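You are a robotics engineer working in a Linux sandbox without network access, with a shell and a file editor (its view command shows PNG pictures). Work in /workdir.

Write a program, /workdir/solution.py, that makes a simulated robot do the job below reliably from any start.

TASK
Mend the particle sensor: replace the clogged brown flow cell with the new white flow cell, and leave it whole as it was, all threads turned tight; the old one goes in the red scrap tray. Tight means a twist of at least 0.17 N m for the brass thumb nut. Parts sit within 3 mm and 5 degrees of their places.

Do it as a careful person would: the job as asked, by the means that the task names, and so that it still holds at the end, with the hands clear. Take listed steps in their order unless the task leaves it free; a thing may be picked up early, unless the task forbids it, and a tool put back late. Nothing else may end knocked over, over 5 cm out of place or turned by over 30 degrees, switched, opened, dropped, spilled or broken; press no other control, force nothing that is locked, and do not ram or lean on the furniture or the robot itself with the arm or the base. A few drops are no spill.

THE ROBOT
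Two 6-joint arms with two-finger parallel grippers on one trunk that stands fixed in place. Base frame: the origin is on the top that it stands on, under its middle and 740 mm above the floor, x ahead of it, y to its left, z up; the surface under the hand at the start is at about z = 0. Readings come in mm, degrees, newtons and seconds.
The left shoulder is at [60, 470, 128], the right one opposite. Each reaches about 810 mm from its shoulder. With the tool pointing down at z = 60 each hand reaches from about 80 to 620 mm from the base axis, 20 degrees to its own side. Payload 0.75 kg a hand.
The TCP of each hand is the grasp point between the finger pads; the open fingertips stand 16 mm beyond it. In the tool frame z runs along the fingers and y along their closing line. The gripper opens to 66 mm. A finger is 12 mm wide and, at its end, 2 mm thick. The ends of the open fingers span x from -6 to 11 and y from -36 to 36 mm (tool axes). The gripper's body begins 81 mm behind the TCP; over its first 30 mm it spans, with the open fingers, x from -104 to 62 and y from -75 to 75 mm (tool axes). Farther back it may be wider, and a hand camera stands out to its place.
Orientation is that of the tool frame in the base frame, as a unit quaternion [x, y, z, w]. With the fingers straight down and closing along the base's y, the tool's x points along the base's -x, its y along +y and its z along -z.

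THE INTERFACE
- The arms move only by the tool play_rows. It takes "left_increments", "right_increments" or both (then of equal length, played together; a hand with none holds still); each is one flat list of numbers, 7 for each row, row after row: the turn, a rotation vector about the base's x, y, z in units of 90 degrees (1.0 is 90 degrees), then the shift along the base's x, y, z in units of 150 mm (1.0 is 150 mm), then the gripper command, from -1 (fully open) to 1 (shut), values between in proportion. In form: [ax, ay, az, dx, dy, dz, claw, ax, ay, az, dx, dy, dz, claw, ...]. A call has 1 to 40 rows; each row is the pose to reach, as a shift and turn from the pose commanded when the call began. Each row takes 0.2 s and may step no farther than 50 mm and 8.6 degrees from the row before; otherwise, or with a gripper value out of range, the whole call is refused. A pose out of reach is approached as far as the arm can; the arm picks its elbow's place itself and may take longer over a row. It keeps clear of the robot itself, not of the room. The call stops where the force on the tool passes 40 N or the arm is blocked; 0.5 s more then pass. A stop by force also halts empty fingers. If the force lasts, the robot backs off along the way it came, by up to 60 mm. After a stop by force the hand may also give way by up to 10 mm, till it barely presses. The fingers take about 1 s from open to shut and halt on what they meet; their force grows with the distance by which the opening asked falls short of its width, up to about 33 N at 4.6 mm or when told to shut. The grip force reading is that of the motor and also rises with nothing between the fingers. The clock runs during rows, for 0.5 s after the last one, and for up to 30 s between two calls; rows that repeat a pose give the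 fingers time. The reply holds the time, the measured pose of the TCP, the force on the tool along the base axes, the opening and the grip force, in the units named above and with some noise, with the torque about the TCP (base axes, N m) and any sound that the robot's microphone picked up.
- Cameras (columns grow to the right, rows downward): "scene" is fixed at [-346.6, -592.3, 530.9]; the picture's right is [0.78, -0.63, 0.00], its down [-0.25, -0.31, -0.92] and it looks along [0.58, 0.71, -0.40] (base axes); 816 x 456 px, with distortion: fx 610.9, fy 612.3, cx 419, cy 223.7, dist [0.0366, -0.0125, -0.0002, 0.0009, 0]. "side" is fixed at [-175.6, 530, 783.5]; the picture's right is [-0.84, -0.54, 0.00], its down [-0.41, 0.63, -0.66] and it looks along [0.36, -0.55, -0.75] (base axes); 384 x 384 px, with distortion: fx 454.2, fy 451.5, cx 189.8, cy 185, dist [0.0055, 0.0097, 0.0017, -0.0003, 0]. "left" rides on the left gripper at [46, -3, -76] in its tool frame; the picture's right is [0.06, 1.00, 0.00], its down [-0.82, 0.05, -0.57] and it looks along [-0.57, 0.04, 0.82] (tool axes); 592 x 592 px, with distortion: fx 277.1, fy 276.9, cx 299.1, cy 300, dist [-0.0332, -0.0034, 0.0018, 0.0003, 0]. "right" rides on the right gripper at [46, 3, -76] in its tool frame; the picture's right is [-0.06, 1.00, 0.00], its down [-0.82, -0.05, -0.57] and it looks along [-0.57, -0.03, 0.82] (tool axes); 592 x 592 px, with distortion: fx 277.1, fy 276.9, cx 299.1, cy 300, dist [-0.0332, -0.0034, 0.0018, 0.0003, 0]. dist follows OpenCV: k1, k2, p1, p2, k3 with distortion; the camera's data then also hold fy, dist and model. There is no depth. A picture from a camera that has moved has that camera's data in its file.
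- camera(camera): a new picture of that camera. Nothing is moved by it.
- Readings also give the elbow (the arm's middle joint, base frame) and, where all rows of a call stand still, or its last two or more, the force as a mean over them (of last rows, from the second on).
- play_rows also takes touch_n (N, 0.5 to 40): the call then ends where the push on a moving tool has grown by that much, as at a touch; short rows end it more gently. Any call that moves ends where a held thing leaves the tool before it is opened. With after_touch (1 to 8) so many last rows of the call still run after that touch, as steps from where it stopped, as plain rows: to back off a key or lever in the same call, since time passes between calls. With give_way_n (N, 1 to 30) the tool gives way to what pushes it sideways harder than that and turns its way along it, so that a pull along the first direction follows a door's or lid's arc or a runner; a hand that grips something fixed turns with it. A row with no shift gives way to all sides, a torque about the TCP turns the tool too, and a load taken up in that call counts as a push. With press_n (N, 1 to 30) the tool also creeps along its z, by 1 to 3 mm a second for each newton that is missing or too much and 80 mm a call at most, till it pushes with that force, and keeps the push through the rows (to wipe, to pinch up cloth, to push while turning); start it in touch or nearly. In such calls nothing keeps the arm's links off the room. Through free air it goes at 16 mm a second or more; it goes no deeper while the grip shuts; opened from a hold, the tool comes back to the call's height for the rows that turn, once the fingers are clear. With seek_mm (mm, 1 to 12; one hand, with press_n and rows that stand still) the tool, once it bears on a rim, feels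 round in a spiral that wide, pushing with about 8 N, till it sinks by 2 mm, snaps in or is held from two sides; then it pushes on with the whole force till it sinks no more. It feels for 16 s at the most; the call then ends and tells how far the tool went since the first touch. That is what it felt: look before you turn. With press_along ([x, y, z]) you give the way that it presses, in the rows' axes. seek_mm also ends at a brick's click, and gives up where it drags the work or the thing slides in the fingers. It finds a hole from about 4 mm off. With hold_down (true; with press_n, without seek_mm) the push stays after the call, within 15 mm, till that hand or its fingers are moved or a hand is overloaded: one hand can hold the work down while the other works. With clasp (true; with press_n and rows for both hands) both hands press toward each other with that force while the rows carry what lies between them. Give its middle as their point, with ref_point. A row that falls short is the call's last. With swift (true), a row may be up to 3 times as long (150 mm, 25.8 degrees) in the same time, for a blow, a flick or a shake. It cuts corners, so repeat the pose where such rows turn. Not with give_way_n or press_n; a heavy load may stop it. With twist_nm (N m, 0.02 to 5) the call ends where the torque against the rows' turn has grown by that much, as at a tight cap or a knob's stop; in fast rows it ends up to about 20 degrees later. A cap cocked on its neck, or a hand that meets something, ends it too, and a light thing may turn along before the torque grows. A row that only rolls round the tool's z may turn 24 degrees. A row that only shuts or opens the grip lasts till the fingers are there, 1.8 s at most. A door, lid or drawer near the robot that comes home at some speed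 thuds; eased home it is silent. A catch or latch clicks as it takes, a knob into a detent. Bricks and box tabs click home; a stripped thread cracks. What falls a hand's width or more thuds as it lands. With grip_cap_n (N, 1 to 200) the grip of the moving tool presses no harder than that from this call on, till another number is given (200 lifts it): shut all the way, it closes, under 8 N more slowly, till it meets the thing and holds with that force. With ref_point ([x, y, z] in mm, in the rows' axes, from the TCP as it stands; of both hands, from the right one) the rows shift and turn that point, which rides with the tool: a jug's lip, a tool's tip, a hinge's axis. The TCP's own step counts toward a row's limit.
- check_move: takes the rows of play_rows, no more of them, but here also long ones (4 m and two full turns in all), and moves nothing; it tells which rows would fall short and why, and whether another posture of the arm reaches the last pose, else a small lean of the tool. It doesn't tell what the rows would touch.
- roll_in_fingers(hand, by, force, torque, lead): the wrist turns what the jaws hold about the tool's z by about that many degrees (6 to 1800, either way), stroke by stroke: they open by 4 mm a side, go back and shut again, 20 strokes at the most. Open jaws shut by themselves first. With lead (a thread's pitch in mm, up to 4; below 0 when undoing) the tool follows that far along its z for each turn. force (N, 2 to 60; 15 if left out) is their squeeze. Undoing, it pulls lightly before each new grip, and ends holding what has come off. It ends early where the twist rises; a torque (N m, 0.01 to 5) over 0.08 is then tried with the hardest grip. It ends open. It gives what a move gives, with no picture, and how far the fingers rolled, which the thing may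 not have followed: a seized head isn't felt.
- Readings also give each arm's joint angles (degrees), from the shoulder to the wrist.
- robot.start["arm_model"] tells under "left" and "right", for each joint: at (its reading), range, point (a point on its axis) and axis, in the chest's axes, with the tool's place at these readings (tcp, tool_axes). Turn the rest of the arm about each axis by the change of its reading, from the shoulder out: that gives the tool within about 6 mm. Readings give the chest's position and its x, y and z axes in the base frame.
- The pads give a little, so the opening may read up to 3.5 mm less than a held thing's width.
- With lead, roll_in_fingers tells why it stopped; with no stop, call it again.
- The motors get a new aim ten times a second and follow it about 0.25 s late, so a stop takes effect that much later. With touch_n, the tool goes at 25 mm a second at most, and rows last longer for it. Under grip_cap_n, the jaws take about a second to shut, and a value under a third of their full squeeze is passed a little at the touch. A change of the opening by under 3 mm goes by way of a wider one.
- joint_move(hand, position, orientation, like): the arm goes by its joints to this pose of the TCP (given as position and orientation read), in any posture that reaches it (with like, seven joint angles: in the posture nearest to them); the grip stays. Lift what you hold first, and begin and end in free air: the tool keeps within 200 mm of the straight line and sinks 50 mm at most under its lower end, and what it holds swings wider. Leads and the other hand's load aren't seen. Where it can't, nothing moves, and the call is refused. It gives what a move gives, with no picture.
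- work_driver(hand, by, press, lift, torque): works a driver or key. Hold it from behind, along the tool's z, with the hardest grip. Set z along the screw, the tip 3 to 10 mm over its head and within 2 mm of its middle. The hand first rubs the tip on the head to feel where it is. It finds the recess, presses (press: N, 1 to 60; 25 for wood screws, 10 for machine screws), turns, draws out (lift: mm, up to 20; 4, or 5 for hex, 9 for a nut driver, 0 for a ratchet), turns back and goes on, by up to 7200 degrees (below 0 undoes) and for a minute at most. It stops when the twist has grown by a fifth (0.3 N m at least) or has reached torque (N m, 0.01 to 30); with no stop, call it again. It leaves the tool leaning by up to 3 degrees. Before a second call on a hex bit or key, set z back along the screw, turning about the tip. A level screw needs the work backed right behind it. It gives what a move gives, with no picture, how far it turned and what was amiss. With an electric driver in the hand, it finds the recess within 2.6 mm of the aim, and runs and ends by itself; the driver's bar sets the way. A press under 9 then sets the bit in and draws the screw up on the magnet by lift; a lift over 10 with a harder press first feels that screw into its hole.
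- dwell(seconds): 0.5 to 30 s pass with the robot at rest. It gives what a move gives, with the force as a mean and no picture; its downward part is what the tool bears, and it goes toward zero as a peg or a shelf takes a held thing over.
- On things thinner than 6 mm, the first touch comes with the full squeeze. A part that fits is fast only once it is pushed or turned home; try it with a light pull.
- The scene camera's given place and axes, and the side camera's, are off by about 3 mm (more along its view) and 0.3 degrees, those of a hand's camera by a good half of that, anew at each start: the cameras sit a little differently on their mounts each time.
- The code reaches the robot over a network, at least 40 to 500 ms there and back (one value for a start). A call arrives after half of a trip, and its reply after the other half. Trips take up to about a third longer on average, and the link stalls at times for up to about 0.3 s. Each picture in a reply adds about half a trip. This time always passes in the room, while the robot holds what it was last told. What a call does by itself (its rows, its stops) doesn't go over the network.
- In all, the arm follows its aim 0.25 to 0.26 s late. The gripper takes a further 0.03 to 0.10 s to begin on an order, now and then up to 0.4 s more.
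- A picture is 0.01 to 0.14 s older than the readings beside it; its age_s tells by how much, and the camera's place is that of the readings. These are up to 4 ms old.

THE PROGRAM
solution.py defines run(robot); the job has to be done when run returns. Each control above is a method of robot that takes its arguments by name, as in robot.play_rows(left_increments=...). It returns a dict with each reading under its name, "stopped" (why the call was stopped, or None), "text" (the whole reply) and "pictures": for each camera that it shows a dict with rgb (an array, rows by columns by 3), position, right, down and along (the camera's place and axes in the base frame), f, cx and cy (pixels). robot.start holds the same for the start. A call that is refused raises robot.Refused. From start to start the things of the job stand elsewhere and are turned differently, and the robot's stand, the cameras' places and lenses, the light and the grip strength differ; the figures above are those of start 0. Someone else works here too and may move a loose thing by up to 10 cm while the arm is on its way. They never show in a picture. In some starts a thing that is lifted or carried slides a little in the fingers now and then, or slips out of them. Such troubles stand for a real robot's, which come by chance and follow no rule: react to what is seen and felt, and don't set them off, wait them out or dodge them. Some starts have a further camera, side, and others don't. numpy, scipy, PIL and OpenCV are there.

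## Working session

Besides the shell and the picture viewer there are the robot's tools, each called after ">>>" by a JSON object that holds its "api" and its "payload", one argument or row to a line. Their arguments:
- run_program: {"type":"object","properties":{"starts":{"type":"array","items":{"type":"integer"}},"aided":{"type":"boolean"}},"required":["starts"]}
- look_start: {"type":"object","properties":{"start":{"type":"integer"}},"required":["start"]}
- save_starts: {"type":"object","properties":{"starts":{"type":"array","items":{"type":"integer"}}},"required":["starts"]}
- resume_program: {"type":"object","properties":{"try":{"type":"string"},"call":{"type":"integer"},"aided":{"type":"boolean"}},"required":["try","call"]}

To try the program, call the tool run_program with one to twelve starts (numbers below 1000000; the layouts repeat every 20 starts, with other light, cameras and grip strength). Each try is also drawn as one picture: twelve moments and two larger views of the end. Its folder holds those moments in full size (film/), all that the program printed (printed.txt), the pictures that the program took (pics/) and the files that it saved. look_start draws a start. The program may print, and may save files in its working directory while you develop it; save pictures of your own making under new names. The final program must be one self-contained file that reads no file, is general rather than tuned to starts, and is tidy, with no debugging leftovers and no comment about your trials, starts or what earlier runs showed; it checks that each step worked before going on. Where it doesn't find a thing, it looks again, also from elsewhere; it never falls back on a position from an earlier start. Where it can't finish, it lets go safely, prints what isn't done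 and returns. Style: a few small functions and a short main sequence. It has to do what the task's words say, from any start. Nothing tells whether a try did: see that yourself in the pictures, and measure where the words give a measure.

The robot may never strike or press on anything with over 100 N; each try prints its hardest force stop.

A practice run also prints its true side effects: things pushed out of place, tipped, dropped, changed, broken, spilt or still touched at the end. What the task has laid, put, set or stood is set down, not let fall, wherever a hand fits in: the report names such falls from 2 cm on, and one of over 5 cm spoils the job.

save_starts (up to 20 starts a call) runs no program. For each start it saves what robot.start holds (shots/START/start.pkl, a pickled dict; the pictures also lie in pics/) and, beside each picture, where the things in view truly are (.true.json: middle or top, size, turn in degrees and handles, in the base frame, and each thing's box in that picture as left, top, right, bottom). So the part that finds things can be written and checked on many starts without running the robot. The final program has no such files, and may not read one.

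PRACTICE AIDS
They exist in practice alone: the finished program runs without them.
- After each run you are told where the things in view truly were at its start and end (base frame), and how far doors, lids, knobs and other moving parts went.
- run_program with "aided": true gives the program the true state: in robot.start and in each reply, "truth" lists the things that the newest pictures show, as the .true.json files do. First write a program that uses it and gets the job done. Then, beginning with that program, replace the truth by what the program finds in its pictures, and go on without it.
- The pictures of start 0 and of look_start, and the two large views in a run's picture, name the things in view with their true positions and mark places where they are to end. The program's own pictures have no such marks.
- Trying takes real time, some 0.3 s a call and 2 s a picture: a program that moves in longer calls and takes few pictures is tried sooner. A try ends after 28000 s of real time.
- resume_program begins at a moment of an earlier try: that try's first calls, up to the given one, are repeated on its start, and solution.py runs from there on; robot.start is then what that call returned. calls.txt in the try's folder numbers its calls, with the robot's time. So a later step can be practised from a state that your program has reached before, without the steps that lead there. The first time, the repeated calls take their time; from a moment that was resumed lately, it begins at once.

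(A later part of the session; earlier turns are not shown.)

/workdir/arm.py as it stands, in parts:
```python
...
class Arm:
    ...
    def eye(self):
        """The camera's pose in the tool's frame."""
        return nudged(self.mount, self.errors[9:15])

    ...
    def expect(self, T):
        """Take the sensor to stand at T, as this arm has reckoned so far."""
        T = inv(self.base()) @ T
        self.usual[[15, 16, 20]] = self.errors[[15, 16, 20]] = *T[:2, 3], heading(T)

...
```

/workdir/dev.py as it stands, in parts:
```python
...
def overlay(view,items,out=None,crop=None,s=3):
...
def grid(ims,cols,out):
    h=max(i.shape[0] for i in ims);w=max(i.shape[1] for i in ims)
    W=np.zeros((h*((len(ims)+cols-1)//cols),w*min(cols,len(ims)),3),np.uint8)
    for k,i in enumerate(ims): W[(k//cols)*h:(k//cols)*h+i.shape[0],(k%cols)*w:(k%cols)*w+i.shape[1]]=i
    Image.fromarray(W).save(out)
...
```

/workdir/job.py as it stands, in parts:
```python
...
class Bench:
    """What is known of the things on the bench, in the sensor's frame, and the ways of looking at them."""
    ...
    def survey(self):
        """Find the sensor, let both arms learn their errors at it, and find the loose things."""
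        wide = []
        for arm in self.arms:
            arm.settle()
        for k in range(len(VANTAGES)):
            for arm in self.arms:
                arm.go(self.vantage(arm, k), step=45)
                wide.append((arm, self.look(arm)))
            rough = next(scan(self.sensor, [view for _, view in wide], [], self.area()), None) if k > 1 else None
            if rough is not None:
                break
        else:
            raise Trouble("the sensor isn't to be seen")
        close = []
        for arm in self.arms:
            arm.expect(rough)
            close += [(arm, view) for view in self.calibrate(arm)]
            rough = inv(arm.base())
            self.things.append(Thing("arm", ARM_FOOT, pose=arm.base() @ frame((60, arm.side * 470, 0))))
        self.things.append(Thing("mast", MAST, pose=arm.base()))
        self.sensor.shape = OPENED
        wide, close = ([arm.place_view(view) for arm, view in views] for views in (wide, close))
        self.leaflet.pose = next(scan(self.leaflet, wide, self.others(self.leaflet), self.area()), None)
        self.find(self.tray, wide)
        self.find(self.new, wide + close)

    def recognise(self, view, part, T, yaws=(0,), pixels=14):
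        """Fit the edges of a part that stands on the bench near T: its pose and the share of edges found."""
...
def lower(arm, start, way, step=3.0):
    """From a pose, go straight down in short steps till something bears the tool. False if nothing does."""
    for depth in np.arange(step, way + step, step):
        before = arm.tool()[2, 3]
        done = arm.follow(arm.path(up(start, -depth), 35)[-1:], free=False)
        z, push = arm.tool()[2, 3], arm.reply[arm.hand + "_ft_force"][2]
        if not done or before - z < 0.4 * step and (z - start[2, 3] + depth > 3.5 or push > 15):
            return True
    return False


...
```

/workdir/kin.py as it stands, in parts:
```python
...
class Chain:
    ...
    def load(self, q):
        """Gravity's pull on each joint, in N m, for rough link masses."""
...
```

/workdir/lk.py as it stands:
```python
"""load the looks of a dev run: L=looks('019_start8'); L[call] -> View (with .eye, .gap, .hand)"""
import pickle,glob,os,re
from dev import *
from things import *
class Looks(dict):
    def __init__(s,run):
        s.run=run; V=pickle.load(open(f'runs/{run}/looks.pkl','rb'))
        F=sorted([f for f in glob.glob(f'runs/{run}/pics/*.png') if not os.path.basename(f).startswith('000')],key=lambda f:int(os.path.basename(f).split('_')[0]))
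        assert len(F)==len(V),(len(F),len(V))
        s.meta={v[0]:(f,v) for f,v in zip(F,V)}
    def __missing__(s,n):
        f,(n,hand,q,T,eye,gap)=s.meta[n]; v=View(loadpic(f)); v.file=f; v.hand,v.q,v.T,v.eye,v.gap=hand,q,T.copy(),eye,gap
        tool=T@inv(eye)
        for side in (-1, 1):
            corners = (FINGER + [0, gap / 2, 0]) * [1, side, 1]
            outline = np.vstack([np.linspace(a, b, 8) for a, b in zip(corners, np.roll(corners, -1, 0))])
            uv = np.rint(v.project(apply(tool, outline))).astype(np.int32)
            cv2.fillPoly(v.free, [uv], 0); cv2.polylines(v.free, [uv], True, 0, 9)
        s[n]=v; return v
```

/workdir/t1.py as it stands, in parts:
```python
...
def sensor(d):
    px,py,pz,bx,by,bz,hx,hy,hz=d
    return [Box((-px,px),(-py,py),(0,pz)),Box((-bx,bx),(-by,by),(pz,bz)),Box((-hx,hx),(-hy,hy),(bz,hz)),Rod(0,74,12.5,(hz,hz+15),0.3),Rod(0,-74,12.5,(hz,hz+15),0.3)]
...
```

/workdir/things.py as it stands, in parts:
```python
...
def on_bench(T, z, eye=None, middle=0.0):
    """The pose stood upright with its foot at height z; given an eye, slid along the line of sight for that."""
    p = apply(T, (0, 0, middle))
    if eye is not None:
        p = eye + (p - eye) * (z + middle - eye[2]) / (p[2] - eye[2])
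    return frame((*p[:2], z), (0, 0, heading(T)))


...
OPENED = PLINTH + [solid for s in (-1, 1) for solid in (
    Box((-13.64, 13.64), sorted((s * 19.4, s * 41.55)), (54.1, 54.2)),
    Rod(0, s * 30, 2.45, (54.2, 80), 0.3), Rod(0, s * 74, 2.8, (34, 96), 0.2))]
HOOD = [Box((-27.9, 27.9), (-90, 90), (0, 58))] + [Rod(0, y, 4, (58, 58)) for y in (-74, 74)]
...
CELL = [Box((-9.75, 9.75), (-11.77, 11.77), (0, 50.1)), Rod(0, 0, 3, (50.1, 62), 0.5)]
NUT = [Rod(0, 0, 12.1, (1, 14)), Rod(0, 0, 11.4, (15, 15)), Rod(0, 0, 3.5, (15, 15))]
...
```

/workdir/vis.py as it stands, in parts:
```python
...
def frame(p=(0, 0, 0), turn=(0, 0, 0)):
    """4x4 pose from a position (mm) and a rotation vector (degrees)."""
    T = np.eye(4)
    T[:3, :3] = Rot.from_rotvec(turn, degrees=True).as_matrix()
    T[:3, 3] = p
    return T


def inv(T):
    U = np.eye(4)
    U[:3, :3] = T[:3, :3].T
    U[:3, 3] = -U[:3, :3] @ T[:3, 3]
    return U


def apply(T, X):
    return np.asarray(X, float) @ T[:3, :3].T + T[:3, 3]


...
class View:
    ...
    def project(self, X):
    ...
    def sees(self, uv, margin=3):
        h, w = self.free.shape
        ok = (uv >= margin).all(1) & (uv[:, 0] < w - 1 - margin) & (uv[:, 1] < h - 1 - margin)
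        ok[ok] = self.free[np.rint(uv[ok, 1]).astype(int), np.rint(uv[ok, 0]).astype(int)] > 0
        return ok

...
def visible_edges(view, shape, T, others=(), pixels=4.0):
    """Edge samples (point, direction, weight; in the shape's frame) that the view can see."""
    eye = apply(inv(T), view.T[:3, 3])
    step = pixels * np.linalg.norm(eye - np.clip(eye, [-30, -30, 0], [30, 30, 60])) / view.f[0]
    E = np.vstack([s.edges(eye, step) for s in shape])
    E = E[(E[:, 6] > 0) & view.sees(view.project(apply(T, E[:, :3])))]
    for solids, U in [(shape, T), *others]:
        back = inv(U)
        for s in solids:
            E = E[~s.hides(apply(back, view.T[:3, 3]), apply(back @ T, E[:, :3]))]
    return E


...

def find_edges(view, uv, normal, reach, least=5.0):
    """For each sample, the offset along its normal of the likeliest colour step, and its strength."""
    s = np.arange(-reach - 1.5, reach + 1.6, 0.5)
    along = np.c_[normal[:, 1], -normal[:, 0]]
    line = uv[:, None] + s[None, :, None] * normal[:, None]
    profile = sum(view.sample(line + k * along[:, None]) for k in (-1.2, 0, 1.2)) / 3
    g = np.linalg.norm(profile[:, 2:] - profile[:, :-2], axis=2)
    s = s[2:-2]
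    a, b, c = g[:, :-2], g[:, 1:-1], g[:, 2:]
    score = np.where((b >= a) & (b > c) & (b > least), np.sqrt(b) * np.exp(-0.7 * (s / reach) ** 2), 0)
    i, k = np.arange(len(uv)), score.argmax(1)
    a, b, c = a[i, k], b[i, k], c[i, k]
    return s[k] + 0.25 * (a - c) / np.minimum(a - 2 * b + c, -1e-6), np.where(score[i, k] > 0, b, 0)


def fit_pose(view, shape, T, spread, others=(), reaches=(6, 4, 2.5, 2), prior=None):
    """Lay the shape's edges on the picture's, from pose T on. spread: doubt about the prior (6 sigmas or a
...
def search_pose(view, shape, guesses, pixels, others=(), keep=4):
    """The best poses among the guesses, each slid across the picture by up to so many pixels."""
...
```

```bash
cd /workdir; grep -n "check:\|detect:\|recognise:" runs/021_start2/log.txt | cut -c1-200 | head -40; ls runs/021_start19 runs/021_start19/film
```

```text
44:  40   102  detect: True scrap [-114.2 239.2 0.  0.  0. 25. ] T[-119, 247]z0y25t0
46:  40   102  recognise: white [-7.7 -156.9 -0.6 0.  0. -4.7] 0.92
47:  40   102  recognise: white [-7.2 -157.1 -1.2 0.  0. 175.2] 0.83
48:  40   102  recognise: white [-7.9 -157. -0.6 0.  0. 175.5] 0.77
49:  40   102  detect: True white [-7.7 -156.9 -0.6 0.  0. -4.7] T[-8, -157]z0y175t0
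55:  44   113  check: True thumb [0.1 -74.4 88. -0.3 -0. -0. ] 0.76 T[0, 74]z88y0t0 T[0, -74]z88y0t0
58:  46   116  check: True thumb [0. -74.8 89.2 -1. 0.2 -0. ] 0.78 T[0, 74]z88y0t0 T[0, -74]z88y0t0
81:  94   222    recognise: thumb [-128.8 -163.7 1.2 0.  0. -1.7] 0.68
82:  94   222    check: True thumb [-128.8 -163.7 1.2 0.  0. -1.7] 0.68 T[0, 74]z88y0t0 T[-128, -164]z0y10t0
89: 100   236  check: True thumb [0.2 73.9 87.6 -0.1 0.3 0. ] 0.77 T[0, 74]z88y0t0 T[-128, -164]z0y10t0
92: 102   238  check: True thumb [0.1 73.5 87.4 -0.5 0.7 0. ] 0.74 T[0, 74]z88y0t0 T[-128, -164]z0y10t0
115: 151   344    recognise: thumb [33.6 191.7 -4.6 0. 0. 88.6] 0.74
116: 151   344    check: True thumb [33.6 191.7 -4.6 0. 0. 88.6] 0.74 T[31, 192]z0y44t0 T[-128, -164]z0y10t0
124: 158   361  check: True hood [-0.1 0.1 30. 0. 0.1 0. ] 0.98 T[0, 0]z30y0t0
127: 160   363  check: True hood [-0.2 0.2 29.9 0.1 0.1 0. ] 0.99 T[0, 0]z30y0t0
140: 180   396    recognise: hood [-218.7 -145.9 1.1 0.  0. -1.5] 1.00
141: 180   396    check: True hood [-218.7 -145.9 1.1 0.  0. -1.5] 0.98 T[-219, -147]z0y-1t0
147: 185   405  check: True keeper [0.1 0. 67.2 0.3 -0. 0. ] 1.00 T[0, 0]z68y0t0
150: 187   408  check: True keeper [0.1 0.1 67.6 0.2 0. -0. ] 0.99 T[0, 0]z68y0t0
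163: 207   441    recognise: keeper [79.4 -243.8 -1.3 0.  0. -46.7] 1.00
164: 207   441    check: True keeper [79.4 -243.8 -1.3 0.  0. -46.7] 1.00 T[80, -244]z0y-47t0
172: 214   458  detect: False brown [0. 0. 18. 0. 0. 0.] T[0, 0]z18y0t0
173: 214   458  check: False brown [0. 0. 18. 0. 0. 0.] 0.45 T[0, 0]z18y0t0
178: 218   469   detect: False brown [0. 0. 18. 0. 0. 0.] T[0, 0]z18y0t0
180: 220   472   detect: False brown [0. 0. 18. 0. 0. 0.] T[0, 0]z18y0t0
182: 222   475   detect: False brown [0. 0. 18. 0. 0. 0.] T[0, 0]z18y0t0
184: 224   479   detect: False brown [0. 0. 18. 0. 0. 0.] T[0, 0]z18y0t0
188: 228   488   detect: False brown [0. 0. 18. 0. 0. 0.] T[0, 0]z18y0t0
192: 232   497   detect: False brown [0. 0. 18. 0. 0. 0.] T[0, 0]z18y0t0
196: 236   507   detect: False brown [0. 0. 18. 0. 0. 0.] T[0, 0]z18y0t0
200: 240   517   detect: False brown [0. 0. 18. 0. 0. 0.] T[0, 0]z18y0t0
202: 242   522   detect: False brown [0. 0. 18. 0. 0. 0.] T[0, 0]z18y0t0
206: 246   528   detect: False brown [0. 0. 18. 0. 0. 0.] T[0, 0]z18y0t0
208: 248   532   detect: False brown [0. 0. 18. 0. 0. 0.] T[0, 0]z18y0t0
210: 250   539   detect: False brown [0. 0. 18. 0. 0. 0.] T[0, 0]z18y0t0
212: 252   546   detect: False brown [0. 0. 18. 0. 0. 0.] T[0, 0]z18y0t0
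214: 254   551   detect: False brown [0. 0. 18. 0. 0. 0.] T[0, 0]z18y0t0
223: 263   568  detect: False brown [0. 0. 18. 0. 0. 0.] T[0, 0]z18y0t0
224: 263   568  check: False brown [0. 0. 18. 0. 0. 0.] 0.52 T[0, 0]z18y0t0
229: 267   578   detect: False brown [0. 0. 18. 0. 0. 0.] T[0, 0]z18y0t0
runs/021_start19:
calls.txt
film
film.png
fol.pkl
log.txt
looks.pkl
pics
printed.txt
solution.py
start.pkl
state156.pkl
state186.pkl
state215.pkl
state249.pkl
state287.pkl
state40.pkl
state99.pkl
truth.pkl

runs/021_start19/film:
00_0s.png
01_30s.png
02_63s.png
03_108s.png
04_140s.png
05_180s.png
06_233s.png
07_293s.png
08_365s.png
09_507s.png
10_625s.png
11_764s.png
```

```bash
cd /workdir; cat > t18.py <<'E'
from lk import *
from job import *
import re
ims=[]
for run in ['021_start2','021_start9','021_start5','021_start6','021_start7','021_start10']:
    L=Looks(run); n=[int(l.split()[0]) for l in open(f'runs/{run}/log.txt') if 'check:' in l and 'brown' in l][0]
    v=L[n]; T,sh,_=fit_pose(v,OPENED,np.eye(4),(3,3,3,1,1,1),[(CELL,frame((0,0,18)))],(5,3,2,2)); v.T=inv(T)@v.T
    u=v.project(np.array([0,0,45.]))[0].astype(int)
    ims.append(overlay(v,[(CELL,frame((0,0,18))),(OPENED,np.eye(4))],crop=(u[0]-80,u[1]-70,u[0]+80,u[1]+70),s=3))
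grid(ims,3,'v/m.png')
E
python3 t18.py
```

```text
(no output)
```

View /workdir/v/m.png

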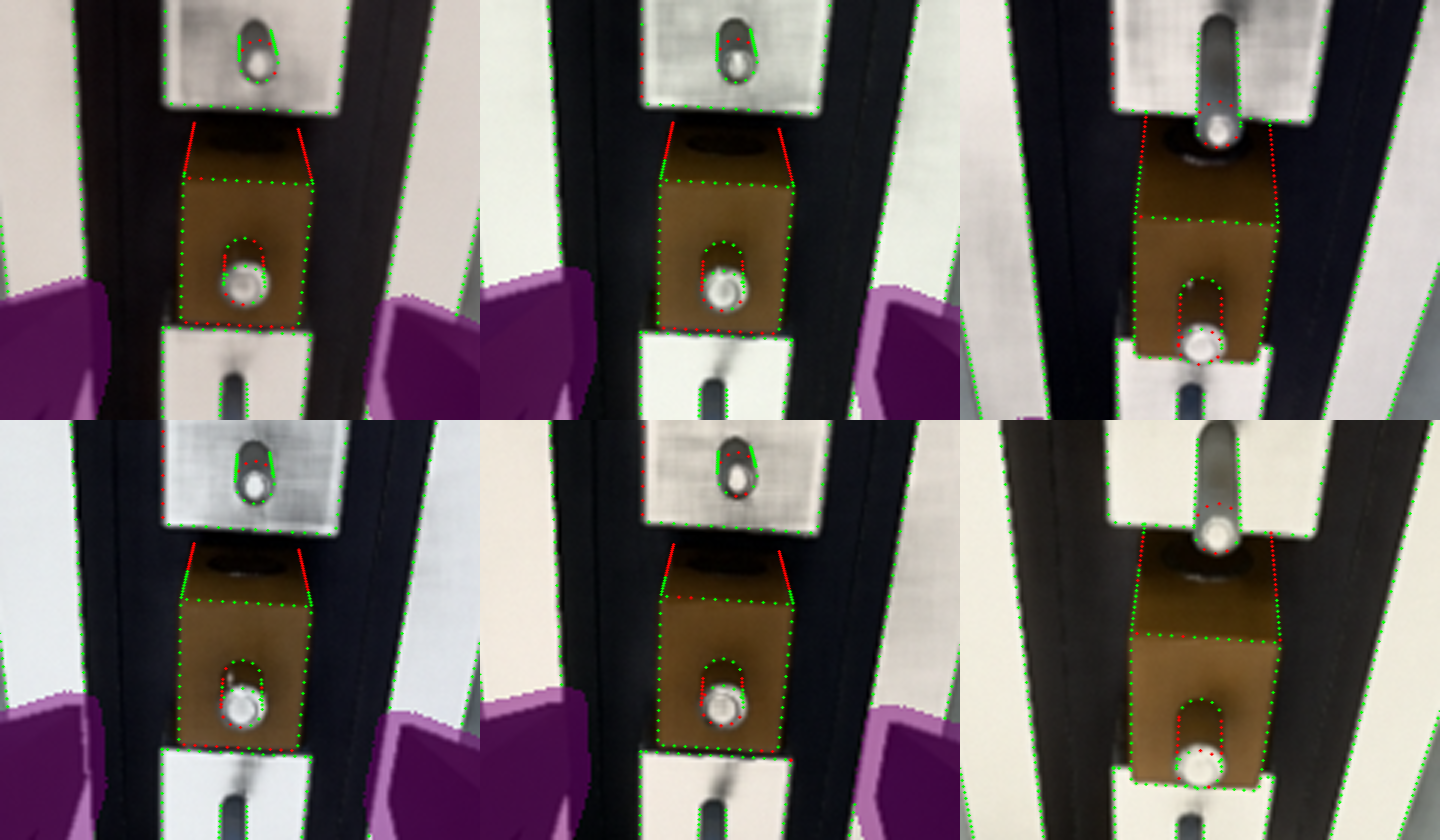

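```bash
cd /workdir; python3 - <<'E'
import re
s=open('vis.py').read()
s=s.replace("""    E = E[(E[:, 6] > 0) & view.sees(view.project(apply(T, E[:, :3])))]
""","""    E = E[(E[:, 6] > 0) & view.sees(view.project(apply(T, E[:, :3])))]
    E[:, 6] *= np.linalg.norm(np.cross(E[:, :3] - eye, E[:, 3:6]), axis=1) / np.linalg.norm(E[:, :3] - eye, axis=1)
""")
open('vis.py','w').write(s)
E
cat > t18.py <<'E'
from lk import *
from job import *
import re
class Rb: Refused=Exception
r=Rb(); r.start=pickle.load(open(f'shots/0/start.pkl','rb')); b=Bench(r); b.sensor.shape=OPENED
for p in b.parts: p.pose=None
ims=[]
for run in ['021_start2','021_start9','021_start5','021_start6','021_start7','021_start10','021_start14','021_start19']:
    L=Looks(run); out=[]; seen=0
    for l in open(f'runs/{run}/log.txt'):
        m=re.match(r'\s*(\d+)\s+\d+\s+check: (\w+) (brown|white) \[(.*?)\] ([\d.]+) T\[(.*?),(.*?)\]z(-?\d+)y(-?\d+)t0',l)
        if not m: continue
        n=int(m[1]); v=L[n]; T=frame((float(m[6]),float(m[7]),float(m[8])),(0,0,float(m[9]))); part=b.old if m[3]=='brown' else b.new
        if T[2,3]>10:
            seen+=1
            if seen>2 and m[3]=='brown': continue
            U,sh,_=fit_pose(v,OPENED,np.eye(4),(3,3,3,1,1,1),[(CELL,frame((0,0,18)))],(5,3,2,2)); v.T=inv(U)@v.T
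            U,sh,_=fit_pose(v,CELL,T,(2,2,2,1.5,1.5,2),[(OPENED,np.eye(4))],(4,3,2,2))
        else: U,sh=b.recognise(v,part,T,(-4,0,4),30)
        out.append(f'{m[3][0]}z{m[8]} {m[5]}>{sh:.2f}')
        if sh<0.62:
            u=v.project(apply(U,[0,0,35.]))[0].astype(int); u=np.clip(u,80,500)
            ims.append(overlay(v,[(CELL,U),(OPENED,np.eye(4))],crop=(u[0]-70,u[1]-70,u[0]+70,u[1]+70),s=2))
    print(run,*out)
grid(ims[:15],5,'v/m.png')
E
python3 t18.py
```

```text
021_start2 bz18 0.45>0.61 bz18 0.52>0.65 bz4 0.47>0.93 wz0 0.55>0.96 wz0 0.62>0.91 wz18 0.81>0.91
021_start9 bz18 0.52>0.64 bz18 0.55>0.68 bz4 0.50>0.95 wz0 0.63>0.97 wz0 0.42>0.87 wz18 0.76>0.87
021_start5 bz18 0.65>0.75 bz18 0.53>0.58 bz4 0.45>0.76 wz0 0.59>0.90 wz0 0.54>0.94 wz18 0.76>0.85
021_start6 bz18 0.60>0.68 bz18 0.60>0.75 bz4 0.50>0.97 wz0 0.56>0.94 wz0 0.50>0.94 wz18 0.72>0.83
021_start7 bz18 0.57>0.70 bz18 0.63>0.77 bz4 0.51>0.96 wz0 0.57>0.91 wz0 0.52>0.88 wz18 0.94>0.91
021_start10 bz18 0.69>0.77 bz18 0.71>0.75 bz4 0.51>0.82 wz0 0.56>0.98 wz0 0.52>0.95 wz18 0.89>0.93
021_start14 bz18 0.64>0.70 bz18 0.59>0.73 bz4 0.48>0.95 wz0 0.51>0.89 wz0 0.50>0.85 wz18 0.74>0.85
021_start19 bz18 0.69>0.77 bz18 0.66>0.69 bz4 0.35>0.74 wz0 0.55>0.95 wz0 0.54>0.90 wz18 0.79>0.87
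```

View /workdir/v/m.png

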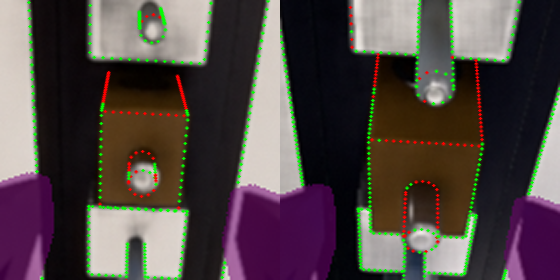

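```bash
cd /workdir; python3 - <<'E'
s=open('vis.py').read()
s=s.replace("def find_edges(view, uv, normal, reach, least=5.0):","def find_edges(view, uv, normal, reach):")
s=s.replace("""    s = s[2:-2]
""","""    s, least = s[2:-2], np.clip(np.sqrt(profile[:, 2:-2].max(2)) / 2, 2, 5)
""")
open('vis.py','w').write(s)
E
cat >> t18.py <<'E'
print('empty pocket')
for run in ['021_start5','021_start6','021_start7','021_start10','021_start14','021_start19']:
    L=Looks(run); out=[]
    ns=[int(l.split()[0]) for l in open(f'runs/{run}/log.txt') if 'regard:' in l]
    n0=[int(l.split()[0]) for l in open(f'runs/{run}/log.txt') if ' insert ' in l and 'white' in l][0]
    for n in [n for n in ns if n>n0][:1]:
        v=L[n]; out.append(fit_pose(v,CELL,frame((0,0,18)),(2,2,2,1.5,1.5,2),[(OPENED,np.eye(4))],(4,3,2,2))[1])
    for n in sorted(L.meta)[8:14]:
        v=L[n]; out.append(b.recognise(v,b.new,frame((-90,40,0)),(-4,0,4),30)[1])
    print(run,np.round(out,2))
E
sed -i 's/^grid(ims\[:15\].*/ims and grid(ims[:15],5,"v\/m.png")/' t18.py; python3 t18.py
```

```text
021_start2 bz18 0.45>0.68 bz18 0.52>0.67 bz4 0.47>0.93 wz0 0.55>0.96 wz0 0.62>0.91 wz18 0.81>0.92
021_start9 bz18 0.52>0.71 bz18 0.55>0.72 bz4 0.50>0.96 wz0 0.63>0.97 wz0 0.42>0.88 wz18 0.76>0.90
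021_start5 bz18 0.65>0.81 bz18 0.53>0.79 bz4 0.45>0.77 wz0 0.59>0.90 wz0 0.54>0.94 wz18 0.76>0.87
021_start6 bz18 0.60>0.74 bz18 0.60>0.84 bz4 0.50>0.97 wz0 0.56>0.94 wz0 0.50>0.94 wz18 0.72>0.87
021_start7 bz18 0.57>0.74 bz18 0.63>0.85 bz4 0.51>0.96 wz0 0.57>0.91 wz0 0.52>0.88 wz18 0.94>0.90
021_start10 bz18 0.69>0.82 bz18 0.71>0.83 bz4 0.51>0.85 wz0 0.56>0.98 wz0 0.52>0.95 wz18 0.89>0.94
021_start14 bz18 0.64>0.73 bz18 0.59>0.77 bz4 0.48>0.95 wz0 0.51>0.89 wz0 0.50>0.87 wz18 0.74>0.88
021_start19 bz18 0.69>0.85 bz18 0.66>0.80 bz4 0.35>0.78 wz0 0.55>0.95 wz0 0.54>0.90 wz18 0.79>0.90
empty pocket
021_start5 [0.   0.06 0.23 0.24 0.3  0.16 0.12]
021_start6 [0.   0.3  0.24 0.28 0.27 0.93 0.37]
021_start7 [0.   0.07 0.36 0.28 0.29 0.1  0.11]
021_start10 [0.   0.24 0.33 0.26 0.33 0.52 0.49]
021_start14 [0.45 0.23 0.29 0.24 0.29 0.15 0.1 ]
021_start19 [0.   0.15 0.22 0.25 0.37 0.19 0.26]/workdir/vis.py:193: RuntimeWarning: invalid value encountered in sqrt
  s, least = s[2:-2], np.clip(np.sqrt(profile[:, 2:-2].max(2)) / 2, 2, 5)
```

```bash
cd /workdir; sed -i 's|np.clip(np.sqrt(profile\[:, 2:-2\].max(2)) / 2, 2, 5)|np.sqrt(np.clip(profile[:, 2:-2].max(2), 16, 100)) / 2|' vis.py; grep -n "least" vis.py; awk '$1>=452 && $1<=472' runs/021_start5/log.txt | cut -c1-200; grep -h "lower:" runs/021*/log.txt | cut -c1-170 | head -90
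```

```text
134:        Y = (np.atleast_2d(X) - self.T[:3, 3]) @ self.T[:3, :3]
193:    s, least = s[2:-2], np.sqrt(np.clip(profile[:, 2:-2].max(2), 16, 100)) / 2
195:    score = np.where((b >= a) & (b > c) & (b > least), np.sqrt(b) * np.exp(-0.7 * (s / reach) ** 2), 0)
 454   850  draw: tool[87.1 181.9 34.9]y-44 [1. 0.8 -3.2]
 455   850  regard: [0.4 0. 2.2 0. -1.6 0. ] [87.4 181.7 13.3 -1.5 -1.6 1.3] [63.2 66.1 63.9 68.8] 23.40 T[85, 183]z13y0t0 T[0, -74]z88y115t0
 455   850  fasten  L thumb [0. 74. 88. 0. 0. 0.]
 455   850   square_up  L thumb [0. 74. 88. -0. 0. 135.6]
 456   854    go: L tool[87.1 181.9 133.5]y-44 off [-1.2 0.7 -1.6 -0.1 -0. -0. ] 
 457   861    go: L tool[0. 37.4 133.5]y91 off [-1.4 -0.5 1.5 0.2 0.1 0.3] 
 458   862    go: L tool[0. 37.4 118.6]y91 off [-0.8 -0.4 -3. 0.1 0. -0.1] 
 459   864    lower: True [-0.1 37.2 97.7 -0.5 0.4 135.5] [4.8 -13.7 1.6] T[0, 37]z98y134t2 T[0, -74]z88y115t0
 462   866    sighted: L [0.3 -0.5 -0.1 -0.1 0. -0. ] 0.99
 462   866    pinpoint: [-0.4 37.2 88. 0. -0. 135.6] 0.74 34.30 T[0, 37]z88y135t0 T[0, -74]z88y115t0
 467   875    go: L tool[-0.4 37.2 107.5]y91 off [0.2 0.7 -1.7 -0. -0.1 -0.2] 1
 469   876    sighted: L [0.2 -0.6 0.3 -0.3 -0. -0.2] 0.98
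 469   876    TROUBLE in pinpoint the thumb nut doesn't stand on the hood
 469   876  free_hands 
 472   881   go: L tool[0.3 37.8 140. ]y90 off [-0.3 -0.3 -2.1 0.1 0.2 -0.1] 
  91   220   lower: True [-104.1 -165.6 -0.1 0.4 -0.3 90.6] [0.4 -7.3 22.2] T[0, 74]z88y0t0 T[-106, -166]z0y32t0
 152   361   lower: True [120.2 61.3 0.1 0.9 -0.2 0.5] [0.9 -0.6 14.2] T[118, 61]z0y-16t2 T[-106, -166]z0y32t0
 181   414   lower: True [107.1 -256.4 0.1 0.2 -0.3 0.6] [-4.9 -1.9 25.6] T[104, -257]z0y1t0
 209   464   lower: True [120.7 -45.4 0.1 0.3 -0.2 0.3] [-0.8 0.2 11.9] T[118, -46]z0y1t0
 243   528    lower: True [16.6 284.7 4.3 -1.1 -0.2 15. ] [0. 0.4 13. ] T[14, 286]z4y15t1
 280   598   lower: True [0.6 0.4 17.  0.2 0.6 -179.9] [0.4 -1.8 9.3] T[0, 0]z18y0t0
 313   656   lower: True [0.6 1. 67.2 0.3 -0.1 -0.2] [-0.1 -3.6 15.6] T[0, 1]z68y0t0
 352   726   lower: True [-0. 0.9 29.6 0.3 -0. 0.1] [0.5 -1.3 15. ] T[0, 0]z30y0t0
 376   771    lower: True [0.6 -36.3 88.9 0.  0.5 -172.3] [0.2 -0.8 13.9] T[119, 61]z0y-15t0 T[0, -36]z88y129t0
 390   795   lower: True [-0.5 -74.8 94.1 -0.1 -0.2 -172.7] [-2.5 -7.4 13.7] T[119, 61]z0y-15t0 T[0, -74]z94y128t0
 452   933    lower: True [0.5 38.7 84.8 0. -0.7 147.9] [-0.2 -3. 11.3] T[2, 41]z88y133t0 T[0, -74]z88y105t0
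 469   961   lower: True [-0.1 74.4 93.9 0.1 -0.2 147.8] [-0.5 -4.4 10.3] T[0, 74]z94y133t0 T[0, -74]z88y105t0
  93   264   lower: True [-112.6 -163.4 0.5 -0. -0.5 89.9] [-2.4 -6.6 21. ] T[0, 74]z88y0t0 T[-114, -164]z0y59t0
 154   424   lower: True [50. 225. 1. -0.2 0.1 0.4] [-2.6 2.3 16.1] T[49, 226]z0y-47t0 T[-114, -164]z0y60t0
 184   488   lower: True [-127.8 17. -0.4 0.5 -0. -0.1] [-1.4 -5.4 4.9] T[-128, 17]z0y0t0
 212   545   lower: True [53.4 -208.1 0.2 0. -0.1 0.4] [-3.5 -1.5 18. ] T[52, -208]z0y1t0
 243   614    lower: True [-91. 292.6 4.2 -0.6 -0.1 50.1] [-1.9 2.1 16.9] T[-92, 294]z4y50t0
 283   697   lower: True [0.9 -0. 18. -0.2 -0.4 180. ] [0.2 -1.4 11.7] T[0, 0]z18y0t1
 314   762   lower: True [0.2 0.7 67.7 0.1 -0. -0. ] [0.4 -0.5 13.1] T[0, 1]z68y0t0
 372   884   lower: True [0.7 1.3 30.3 0.3 -0.2 -0.1] [0.3 -1.1 10.2] T[0, 1]z30y0t0
 399   942    lower: True [0.4 -36.7 88.4 -0.3 -0.6 173.4] [-0.1 -1.7 12.6] T[50, 226]z0y-47t0 T[0, -36]z88y143t0
 414   971   lower: True [-0.3 -74.2 93.4 -0.2 -0.4 173.6] [-2.5 -4.6 15.6] T[50, 226]z0y-47t0 T[0, -74]z94y144t0
 477  1131    lower: True [0.9 35.7 89.1 0.1 -0.4 -171.5] [3.6 -6.1 0. ] T[0, 36]z88y141t0 T[0, -74]z88y121t0
 494  1163   lower: True [0.2 73.2 93.6 0.2 -0.3 -171.7] [-1.8 3.6 11. ] T[0, 74]z94y142t0 T[0, -74]z88y121t0
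  95   238   lower: True [6.2 -185.9 -0.6 0.2 0.1 -90.2] [-4.4 -4.6 21.6] T[0, 74]z88y0t0 T[9, -187]z0y-77t0
 152   374   lower: True [6.5 184.7 0.4 -0.4 0.2 89.6] [-1. 0.4 16.7] T[8, 184]z0y45t0 T[10, -187]z0y-77t0
 182   433   lower: True [-129.7 -96.3 0.1 0.3 0.1 0.1] [-0.2 -7.5 18.6] T[-129, -99]z0y0t0
 211   486   lower: True [124.7 -141.5 -2.1 0.3 -0.3 -0.1] [-1.2 -0.9 17.2] T[127, -142]z0y0t0
 245   552    lower: True [63.4 327.8 3.2 -1.4 -0.6 34.9] [-2.1 0.5 16.2] T[63, 329]z4y35t1
 283   622   lower: True [-0.3 1. 16.3 0.  0.5 -179.8] [-1.4 -3.9 19.2] T[0, 0]z18y0t0
  90   217   lower: True [-128.8 -163.4 1.8 0.1 -0.2 -1.7] [0.7 -4. 19.2] T[0, 74]z88y0t0 T[-128, -164]z0y10t0
 147   340   lower: True [31.7 191. 0.4 -0.2 -0.1 88.4] [-2.2 4.2 17.4] T[31, 192]z0y44t0 T[-128, -164]z0y10t0
 176   392   lower: True [-219.4 -144.9 1.1 0.4 0.1 -1.5] [1. -4.2 19.8] T[-219, -147]z0y-1t0
 203   437   lower: True [79.2 -244.3 -0.  0.  0. -46.5] [-0.1 -1.6 15.2] T[80, -244]z0y-47t0
 482  1047    lower: True [-119.2 248.7 4.1 -0.7 0. -4.8] [-0.7 2.5 19.2] T[-120, 250]z4y-5t0
 516  1103   lower: True [0.1 0.5 18.3 0.3 0. 0.2] [-1.7 -3.6 14.4] T[0, 1]z18y180t1
 547  1154   lower: True [0. 0.7 67.5 0.4 -0.1 -0.1] [-1. 0.1 12.5] T[0, 1]z68y0t0
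 578  1204   lower: True [-0.5 0.6 29.9 0.2 -0.1 0.2] [0.5 -0.5 15.2] T[0, 0]z30y0t0
 602  1248    lower: True [0.8 -35.4 88.7 0.1 -0.4 130.1] [-1.5 -4. 10.4] T[31, 192]z0y44t0 T[1, -36]z88y143t0
 617  1271   lower: True [-0.3 -74.1 94.2 0. -0.1 129.9] [-2.7 -3.7 16.4] T[31, 192]z0y44t0 T[0, -74]z94y143t0
 678  1400    lower: True [0.4 37.1 84.9 -0. 0.4 175.6] [-0.2 0. 13.7] T[0, 35]z88y131t0 T[0, -74]z88y118t0
 696  1427   lower: True [0.3 74.1 93.5 -0.1 0.3 175.7] [-0.9 4.2 14.3] T[0, 74]z94y131t0 T[0, -74]z88y118t0
  92   204   lower: True [108.8 -161.4 0.3 0.3 -0.4 1.4] [-1. -1. 14.5] T[0, 74]z88y0t0 T[109, -162]z0y-30t0
 151   336   lower: True [86. 181.9 0.6 -0.3 -0.2 1.1] [0.6 -1.7 15.2] T[84, 183]z0y0t1 T[109, -161]z0y-30t0
 182   387   lower: True [135. 6. -0.2 0.3 -0.3 1.5] [0.8 -0.2 13.6] T[135, 5]z0y2t0
 210   430   lower: True [-118.8 -91.8 0.5 -0.1 -0.1 1.1] [-1.7 -4.7 20.6] T[-118, -93]z0y1t0
 251   498    lower: True [-119.3 284.4 4.7 -1.1 -0.3 5. ] [-0.2 0.2 11.2] T[-121, 285]z4y5t1
 285   559   lower: True [0.2 0.6 17.4 0.2 0.1 -180. ] [0. -0.4 13.4] T[0, 0]z18y0t1
 318   610   lower: True [-0. 0.6 66.8 0.5 0.1 -0.1] [0.4 0.3 12.8] T[0, 0]z68y0t0
 353   662   lower: True [-0.3 0.9 29.9 0.3 0. 0.4] [-1.3 -1.8 15.2] T[0, 0]z30y0t0
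 381   711    lower: True [0.6 -34.7 85.1 -0.4 -0.8 170.7] [-3.2 -3.1 16.8] T[84, 183]z0y0t0 T[3, -34]z88y140t0
 398   736   lower: True [-0.2 -74.3 93.8 0.1 0.2 170.6] [-3.4 -6.4 15.4] T[84, 183]z0y0t0 T[0, -74]z94y140t0
 459   864    lower: True [-0.1 37.2 97.7 -0.5 0.4 135.5] [4.8 -13.7 1.6] T[0, 37]z98y134t2 T[0, -74]z88y115t0
 492   926    lower: True [1. 40.1 89. 0.8 0. -44.8] [0.3 1.1 13.8] T[1, 40]z88y-45t1 T[0, -74]z88y115t0
 509   952   lower: True [-0.3 73.8 93.5 0.3 0. -44.8] [-0.9 -1.7 13.6] T[0, 74]z94y-45t0 T[0, -74]z88y115t0
  90   204   lower: True [9.7 -301.  1.6 0.6 -0.3 0.1] [-1.9 -4.6 20.3] T[0, 74]z88y0t0 T[6, -303]z0y-13t0
 148   323   lower: True [8. 189.4 -0.1 -0. 0. 89.9] [-2.9 5.8 20.5] T[10, 189]z0y55t0 T[6, -303]z0y-13t0
 177   372   lower: True [100.4 370.9 -2. -0.5 -0.7 -0.1] [-7.7 4. 31.3] T[103, 372]z0y0t0
 209   424   lower: True [-141. -274.7 1. -0.1 -0.1 45. ] [0. -0.2 -3. ] T[-141, -276]z1y45t0
 241   478    lower: True [-105.8 251.6 4.4 0.1 0.2 4.9] [0.7 3.2 16.9] T[-105, 251]z4y5t1
 275   537   lower: True [0.2 0.1 17.7 0.  0.2 -179.9] [0.5 1.3 11. ] T[0, 0]z18y180t0
 309   591   lower: True [0.2 0.7 67.2 0.6 -0.1 -0. ] [0.3 -4.5 13.7] T[0, 0]z68y0t0
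 347   653   lower: True [-0.5 -1.7 29.9 -0.5 0. -0.3] [-0.1 0.7 14.4] T[0, -1]z30y0t0
 374   700    lower: True [0.5 -35.1 87.5 0.1 -1. 142.8] [-0.6 -2.3 11.8] T[10, 189]z0y55t0 T[0, -35]z88y129t0
 391   725   lower: True [-1. -74.7 94.2 0.1 -0.3 143.2] [-1.6 -0.6 13.1] T[10, 189]z0y55t0 T[0, -74]z94y129t0
 461   867    lower: True [3.7 36.7 85.3 -0.4 0.6 125.5] [2.2 1.7 15.3] T[4, 35]z88y180t1 T[0, -74]z88y106t0
 479   893   lower: True [-0.1 74.3 94. -0.5 0.6 125.1] [0.2 2.6 12. ] T[0, 74]z94y181t0 T[0, -74]z88y106t0
  91   221   lower: True [88. -177.2 0.8 0.4 -0.3 0.6] [-0.5 -0.4 14.8] T[0, 74]z88y0t0 T[89, -177]z0y-32t0
 149   355   lower: True [-96.9 175.3 1.4 -0.3 -0.7 -88.7] [-2.4 5.6 22.1] T[-97, 175]z0y270t0 T[89, -176]z0y-32t0
 179   407   lower: True [-188.5 144.1 0.4 -0.6 0.1 0.7] [-0.2 6.4 23.9] T[-188, 145]z0y1t0
 208   460   lower: True [12.7 -210. -0.6 0.2 -0.1 0.6] [-0.7 -1.1 17.3] T[13, -210]z0y1t0
 239   515    lower: True [3. 264.1 4.3 -0.6 -0.2 65. ] [-3. 2.4 24. ] T[3, 264]z4y65t0
 272   576   lower: True [0.1 0.7 31.9 0.3 -0. -0.1] [-2. -3.8 13.7] T[1, 1]z32y0t0
 305   642   lower: True [0.8 1.8 80.9 0.7 -0.3 0. ] [3.4 11.3 2. ] T[0, 2]z81y0t0
 344   714   lower: True [0.4 -1.3 30. -0.3 -0.1 -0.2] [-0.5 0.6 14.3] T[0, -1]z30y0t0
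 372   775    lower: True [-0.2 -36.6 88.9 0.4 0.2 -94.9] [1. 2.1 12.8] T[-97, 175]z0y270t0 T[0, -37]z88y233t0
 387   798   lower: True [-0.3 -74. 93.9 0.1 0.1 -94.9] [-1.1 -4.2 15.1] T[-97, 175]z0y270t0 T[0, -74]z94y233t0
 447   936    lower: True [0.3 36.1 87.8 -0.3 0.3 139.2] [-1.4 2.1 12.8] T[0, 36]z88y138t0 T[0, -74]z88y211t0
 465   964   lower: True [-0. 73.8 93.6 -0. 0.1 139.2] [-2.7 3.9 15.2] T[0, 74]z94y138t0 T[0, -74]z88y211t0
  89   204   lower: True [-43.9 -247.5 -1.  0.2 -0.1 -0.2] [-1.8 -3.8 15.4] T[0, 74]z88y0t0 T[-43, -248]z0y-9t1
 148   326   lower: True [5.2 185.4 0.5 -0. 0.5 89.8] [-3.2 3.8 20.5] T[5, 185]z0y56t0 T[-43, -248]z0y-9t0
 178   375   lower: True [-129.2 141.6 -0.3 -0.2 0. -0.3] [0.2 5.7 22.8] T[-130, 141]z0y0t0
 208   426   lower: True [-118.3 -247.3 0.2 0.1 -0.1 -0.8] [1.5 -4.6 21.5] T[-118, -247]z0y-1t0
 433   848    lower: True [131.7 294.9 3.5 -0.9 -0.7 55. ] [-5.6 2.5 25.6] T[131, 296]z4y55t0
 469   908   lower: True [0.2 0.5 18.9 0.1 0.4 -180. ] [0.3 -0.4 13.7] T[0, 1]z18y180t1
 500   958   lower: True [0.1 0.9 67.5 0.2 0. 0.2] [-0.3 -0.7 11. ] T[0, 1]z68y0t0
 534  1014   lower: True [0.5 -1.1 29.9 -0.4 -0.1 0. ] [0.9 0.2 14.4] T[0, 0]z30y0t0
 561  1062    lower: True [0.8 -36.6 84.9 0. -0.5 141.1] [0.4 -0.9 15.5] T[5, 185]z0y56t0 T[2, -35]z88y131t0
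 578  1087   lower: True [-0.9 -74.3 93.4 -0. 0.1 141.1] [-1.1 -2.2 14.1] T[5, 185]z0y56t0 T[0, -74]z94y130t0
 637  1210    lower: True [-0.3 35.3 88.7 -0.3 0.3 80.6] [-0.7 1.8 13.4] T[0, 35]z88y46t0 T[0, -74]z88y107t0
```

```bash
cd /workdir; python3 - <<'E'
s=open('job.py').read()
s=s.replace("""        if not done or before - z < 0.4 * step and (z - start[2, 3] + depth > 3.5 or push > 15):""","""        if not done or before - z < 0.4 * step and z - start[2, 3] + depth + max(0, push) / 3 > 6.5:""")
s=s.replace("""        close = []
        for arm in self.arms:
            arm.expect(rough)""","""        close, rough = [], frame(rough[:3, 3])
        for arm in self.arms:
            arm.expect(rough)""")
open('job.py','w').write(s)
E
cat > t19.py <<'E'
from lk import *
from job import *
import re
ims=[]
for run in ['021_start2','021_start9','021_start5','021_start6','021_start7','021_start10','021_start14']:
    L=Looks(run); out=[]
    for l in open(f'runs/{run}/log.txt'):
        m=re.match(r'\s*(\d+)\s+\d+\s+pinpoint: \[(.*?)\] ([\d.]+)',l)
        if 'TROUBLE in pinpoint' in l: n=int(l.split()[0]); T=frame((0,37,88)); old='-'
        elif m: n=int(m[1]); T=frame([float(x) for x in m[2].split()[:3]]); old=m[3]
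        else: continue
        v=L[n]; U,sh,_=fit_pose(v,OPENED,np.eye(4),(3,3,3,1,1,1),[(HOOD,frame((0,0,30)))],(5,3,2,2)); v.T=inv(U)@v.T; v.free[:]=1
        G=on_bench(search_pose(v,NUT,[T],16)[0],88,v.T[:3,3],15)
        U,sh,_=fit_pose(v,NUT,G,(3,3,.02,.02,.02,1),(),(4,3,2,2)); out.append(f'{old}>{sh:.2f}{(U-T)[:2,3].round(1)}')
        if sh<0.66 or old=='-':
            u=v.project(apply(U,[0,0,10.]))[0].astype(int)
            ims.append(overlay(v,[(NUT,U)],crop=(u[0]-70,u[1]-70,u[0]+70,u[1]+70),s=2))
    print(run,*out)
grid(ims[:10],5,'v/m.png')
E
python3 t19.py
```

```text
021_start2 0.78>0.55[-1.1 -0.9] 0.72>0.56[-0.7 -0.2] 0.77>0.81[-0.1  0.6] 0.66>0.75[-0.   0.3]
021_start9 0.70>0.71[-0.6  0.3] 0.54>0.60[-0.5 -0.1] 0.68>0.56[-0.2  0.2] 0.63>0.67[-0.2  0.1]
021_start5 0.76>0.64[-1.3 -1.3] 0.65>0.55[-0.4 -0.2] 0.74>0.74[-0.1  0.3] ->0.59[-0.6  2.9] 0.71>0.74[-1.4 -0.2] 0.66>0.76[-1. -0.]
021_start6 0.74>0.80[-0.8 -0.5] 0.60>0.70[-0.5 -0.8] 0.74>0.82[0.1 1.1] 0.66>0.74[0.1 0.5]
021_start7 0.74>0.67[-2.1 -0.4] 0.59>0.62[-1.5 -0.8] 0.66>0.68[0.  0.2] 0.67>0.72[0.1 0.2]
021_start10 0.73>0.80[-0.3 -0.3] 0.72>0.78[-0.3 -0.5] 0.77>0.82[-0.2  0.4] 0.74>0.81[-0.   0.3]
021_start14 0.63>0.56[-1.3 -0.1] 0.61>0.63[-1.5 -0.4] 0.64>0.63[-0.6  0.5] 0.56>0.56[-0.2  0.3]
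```

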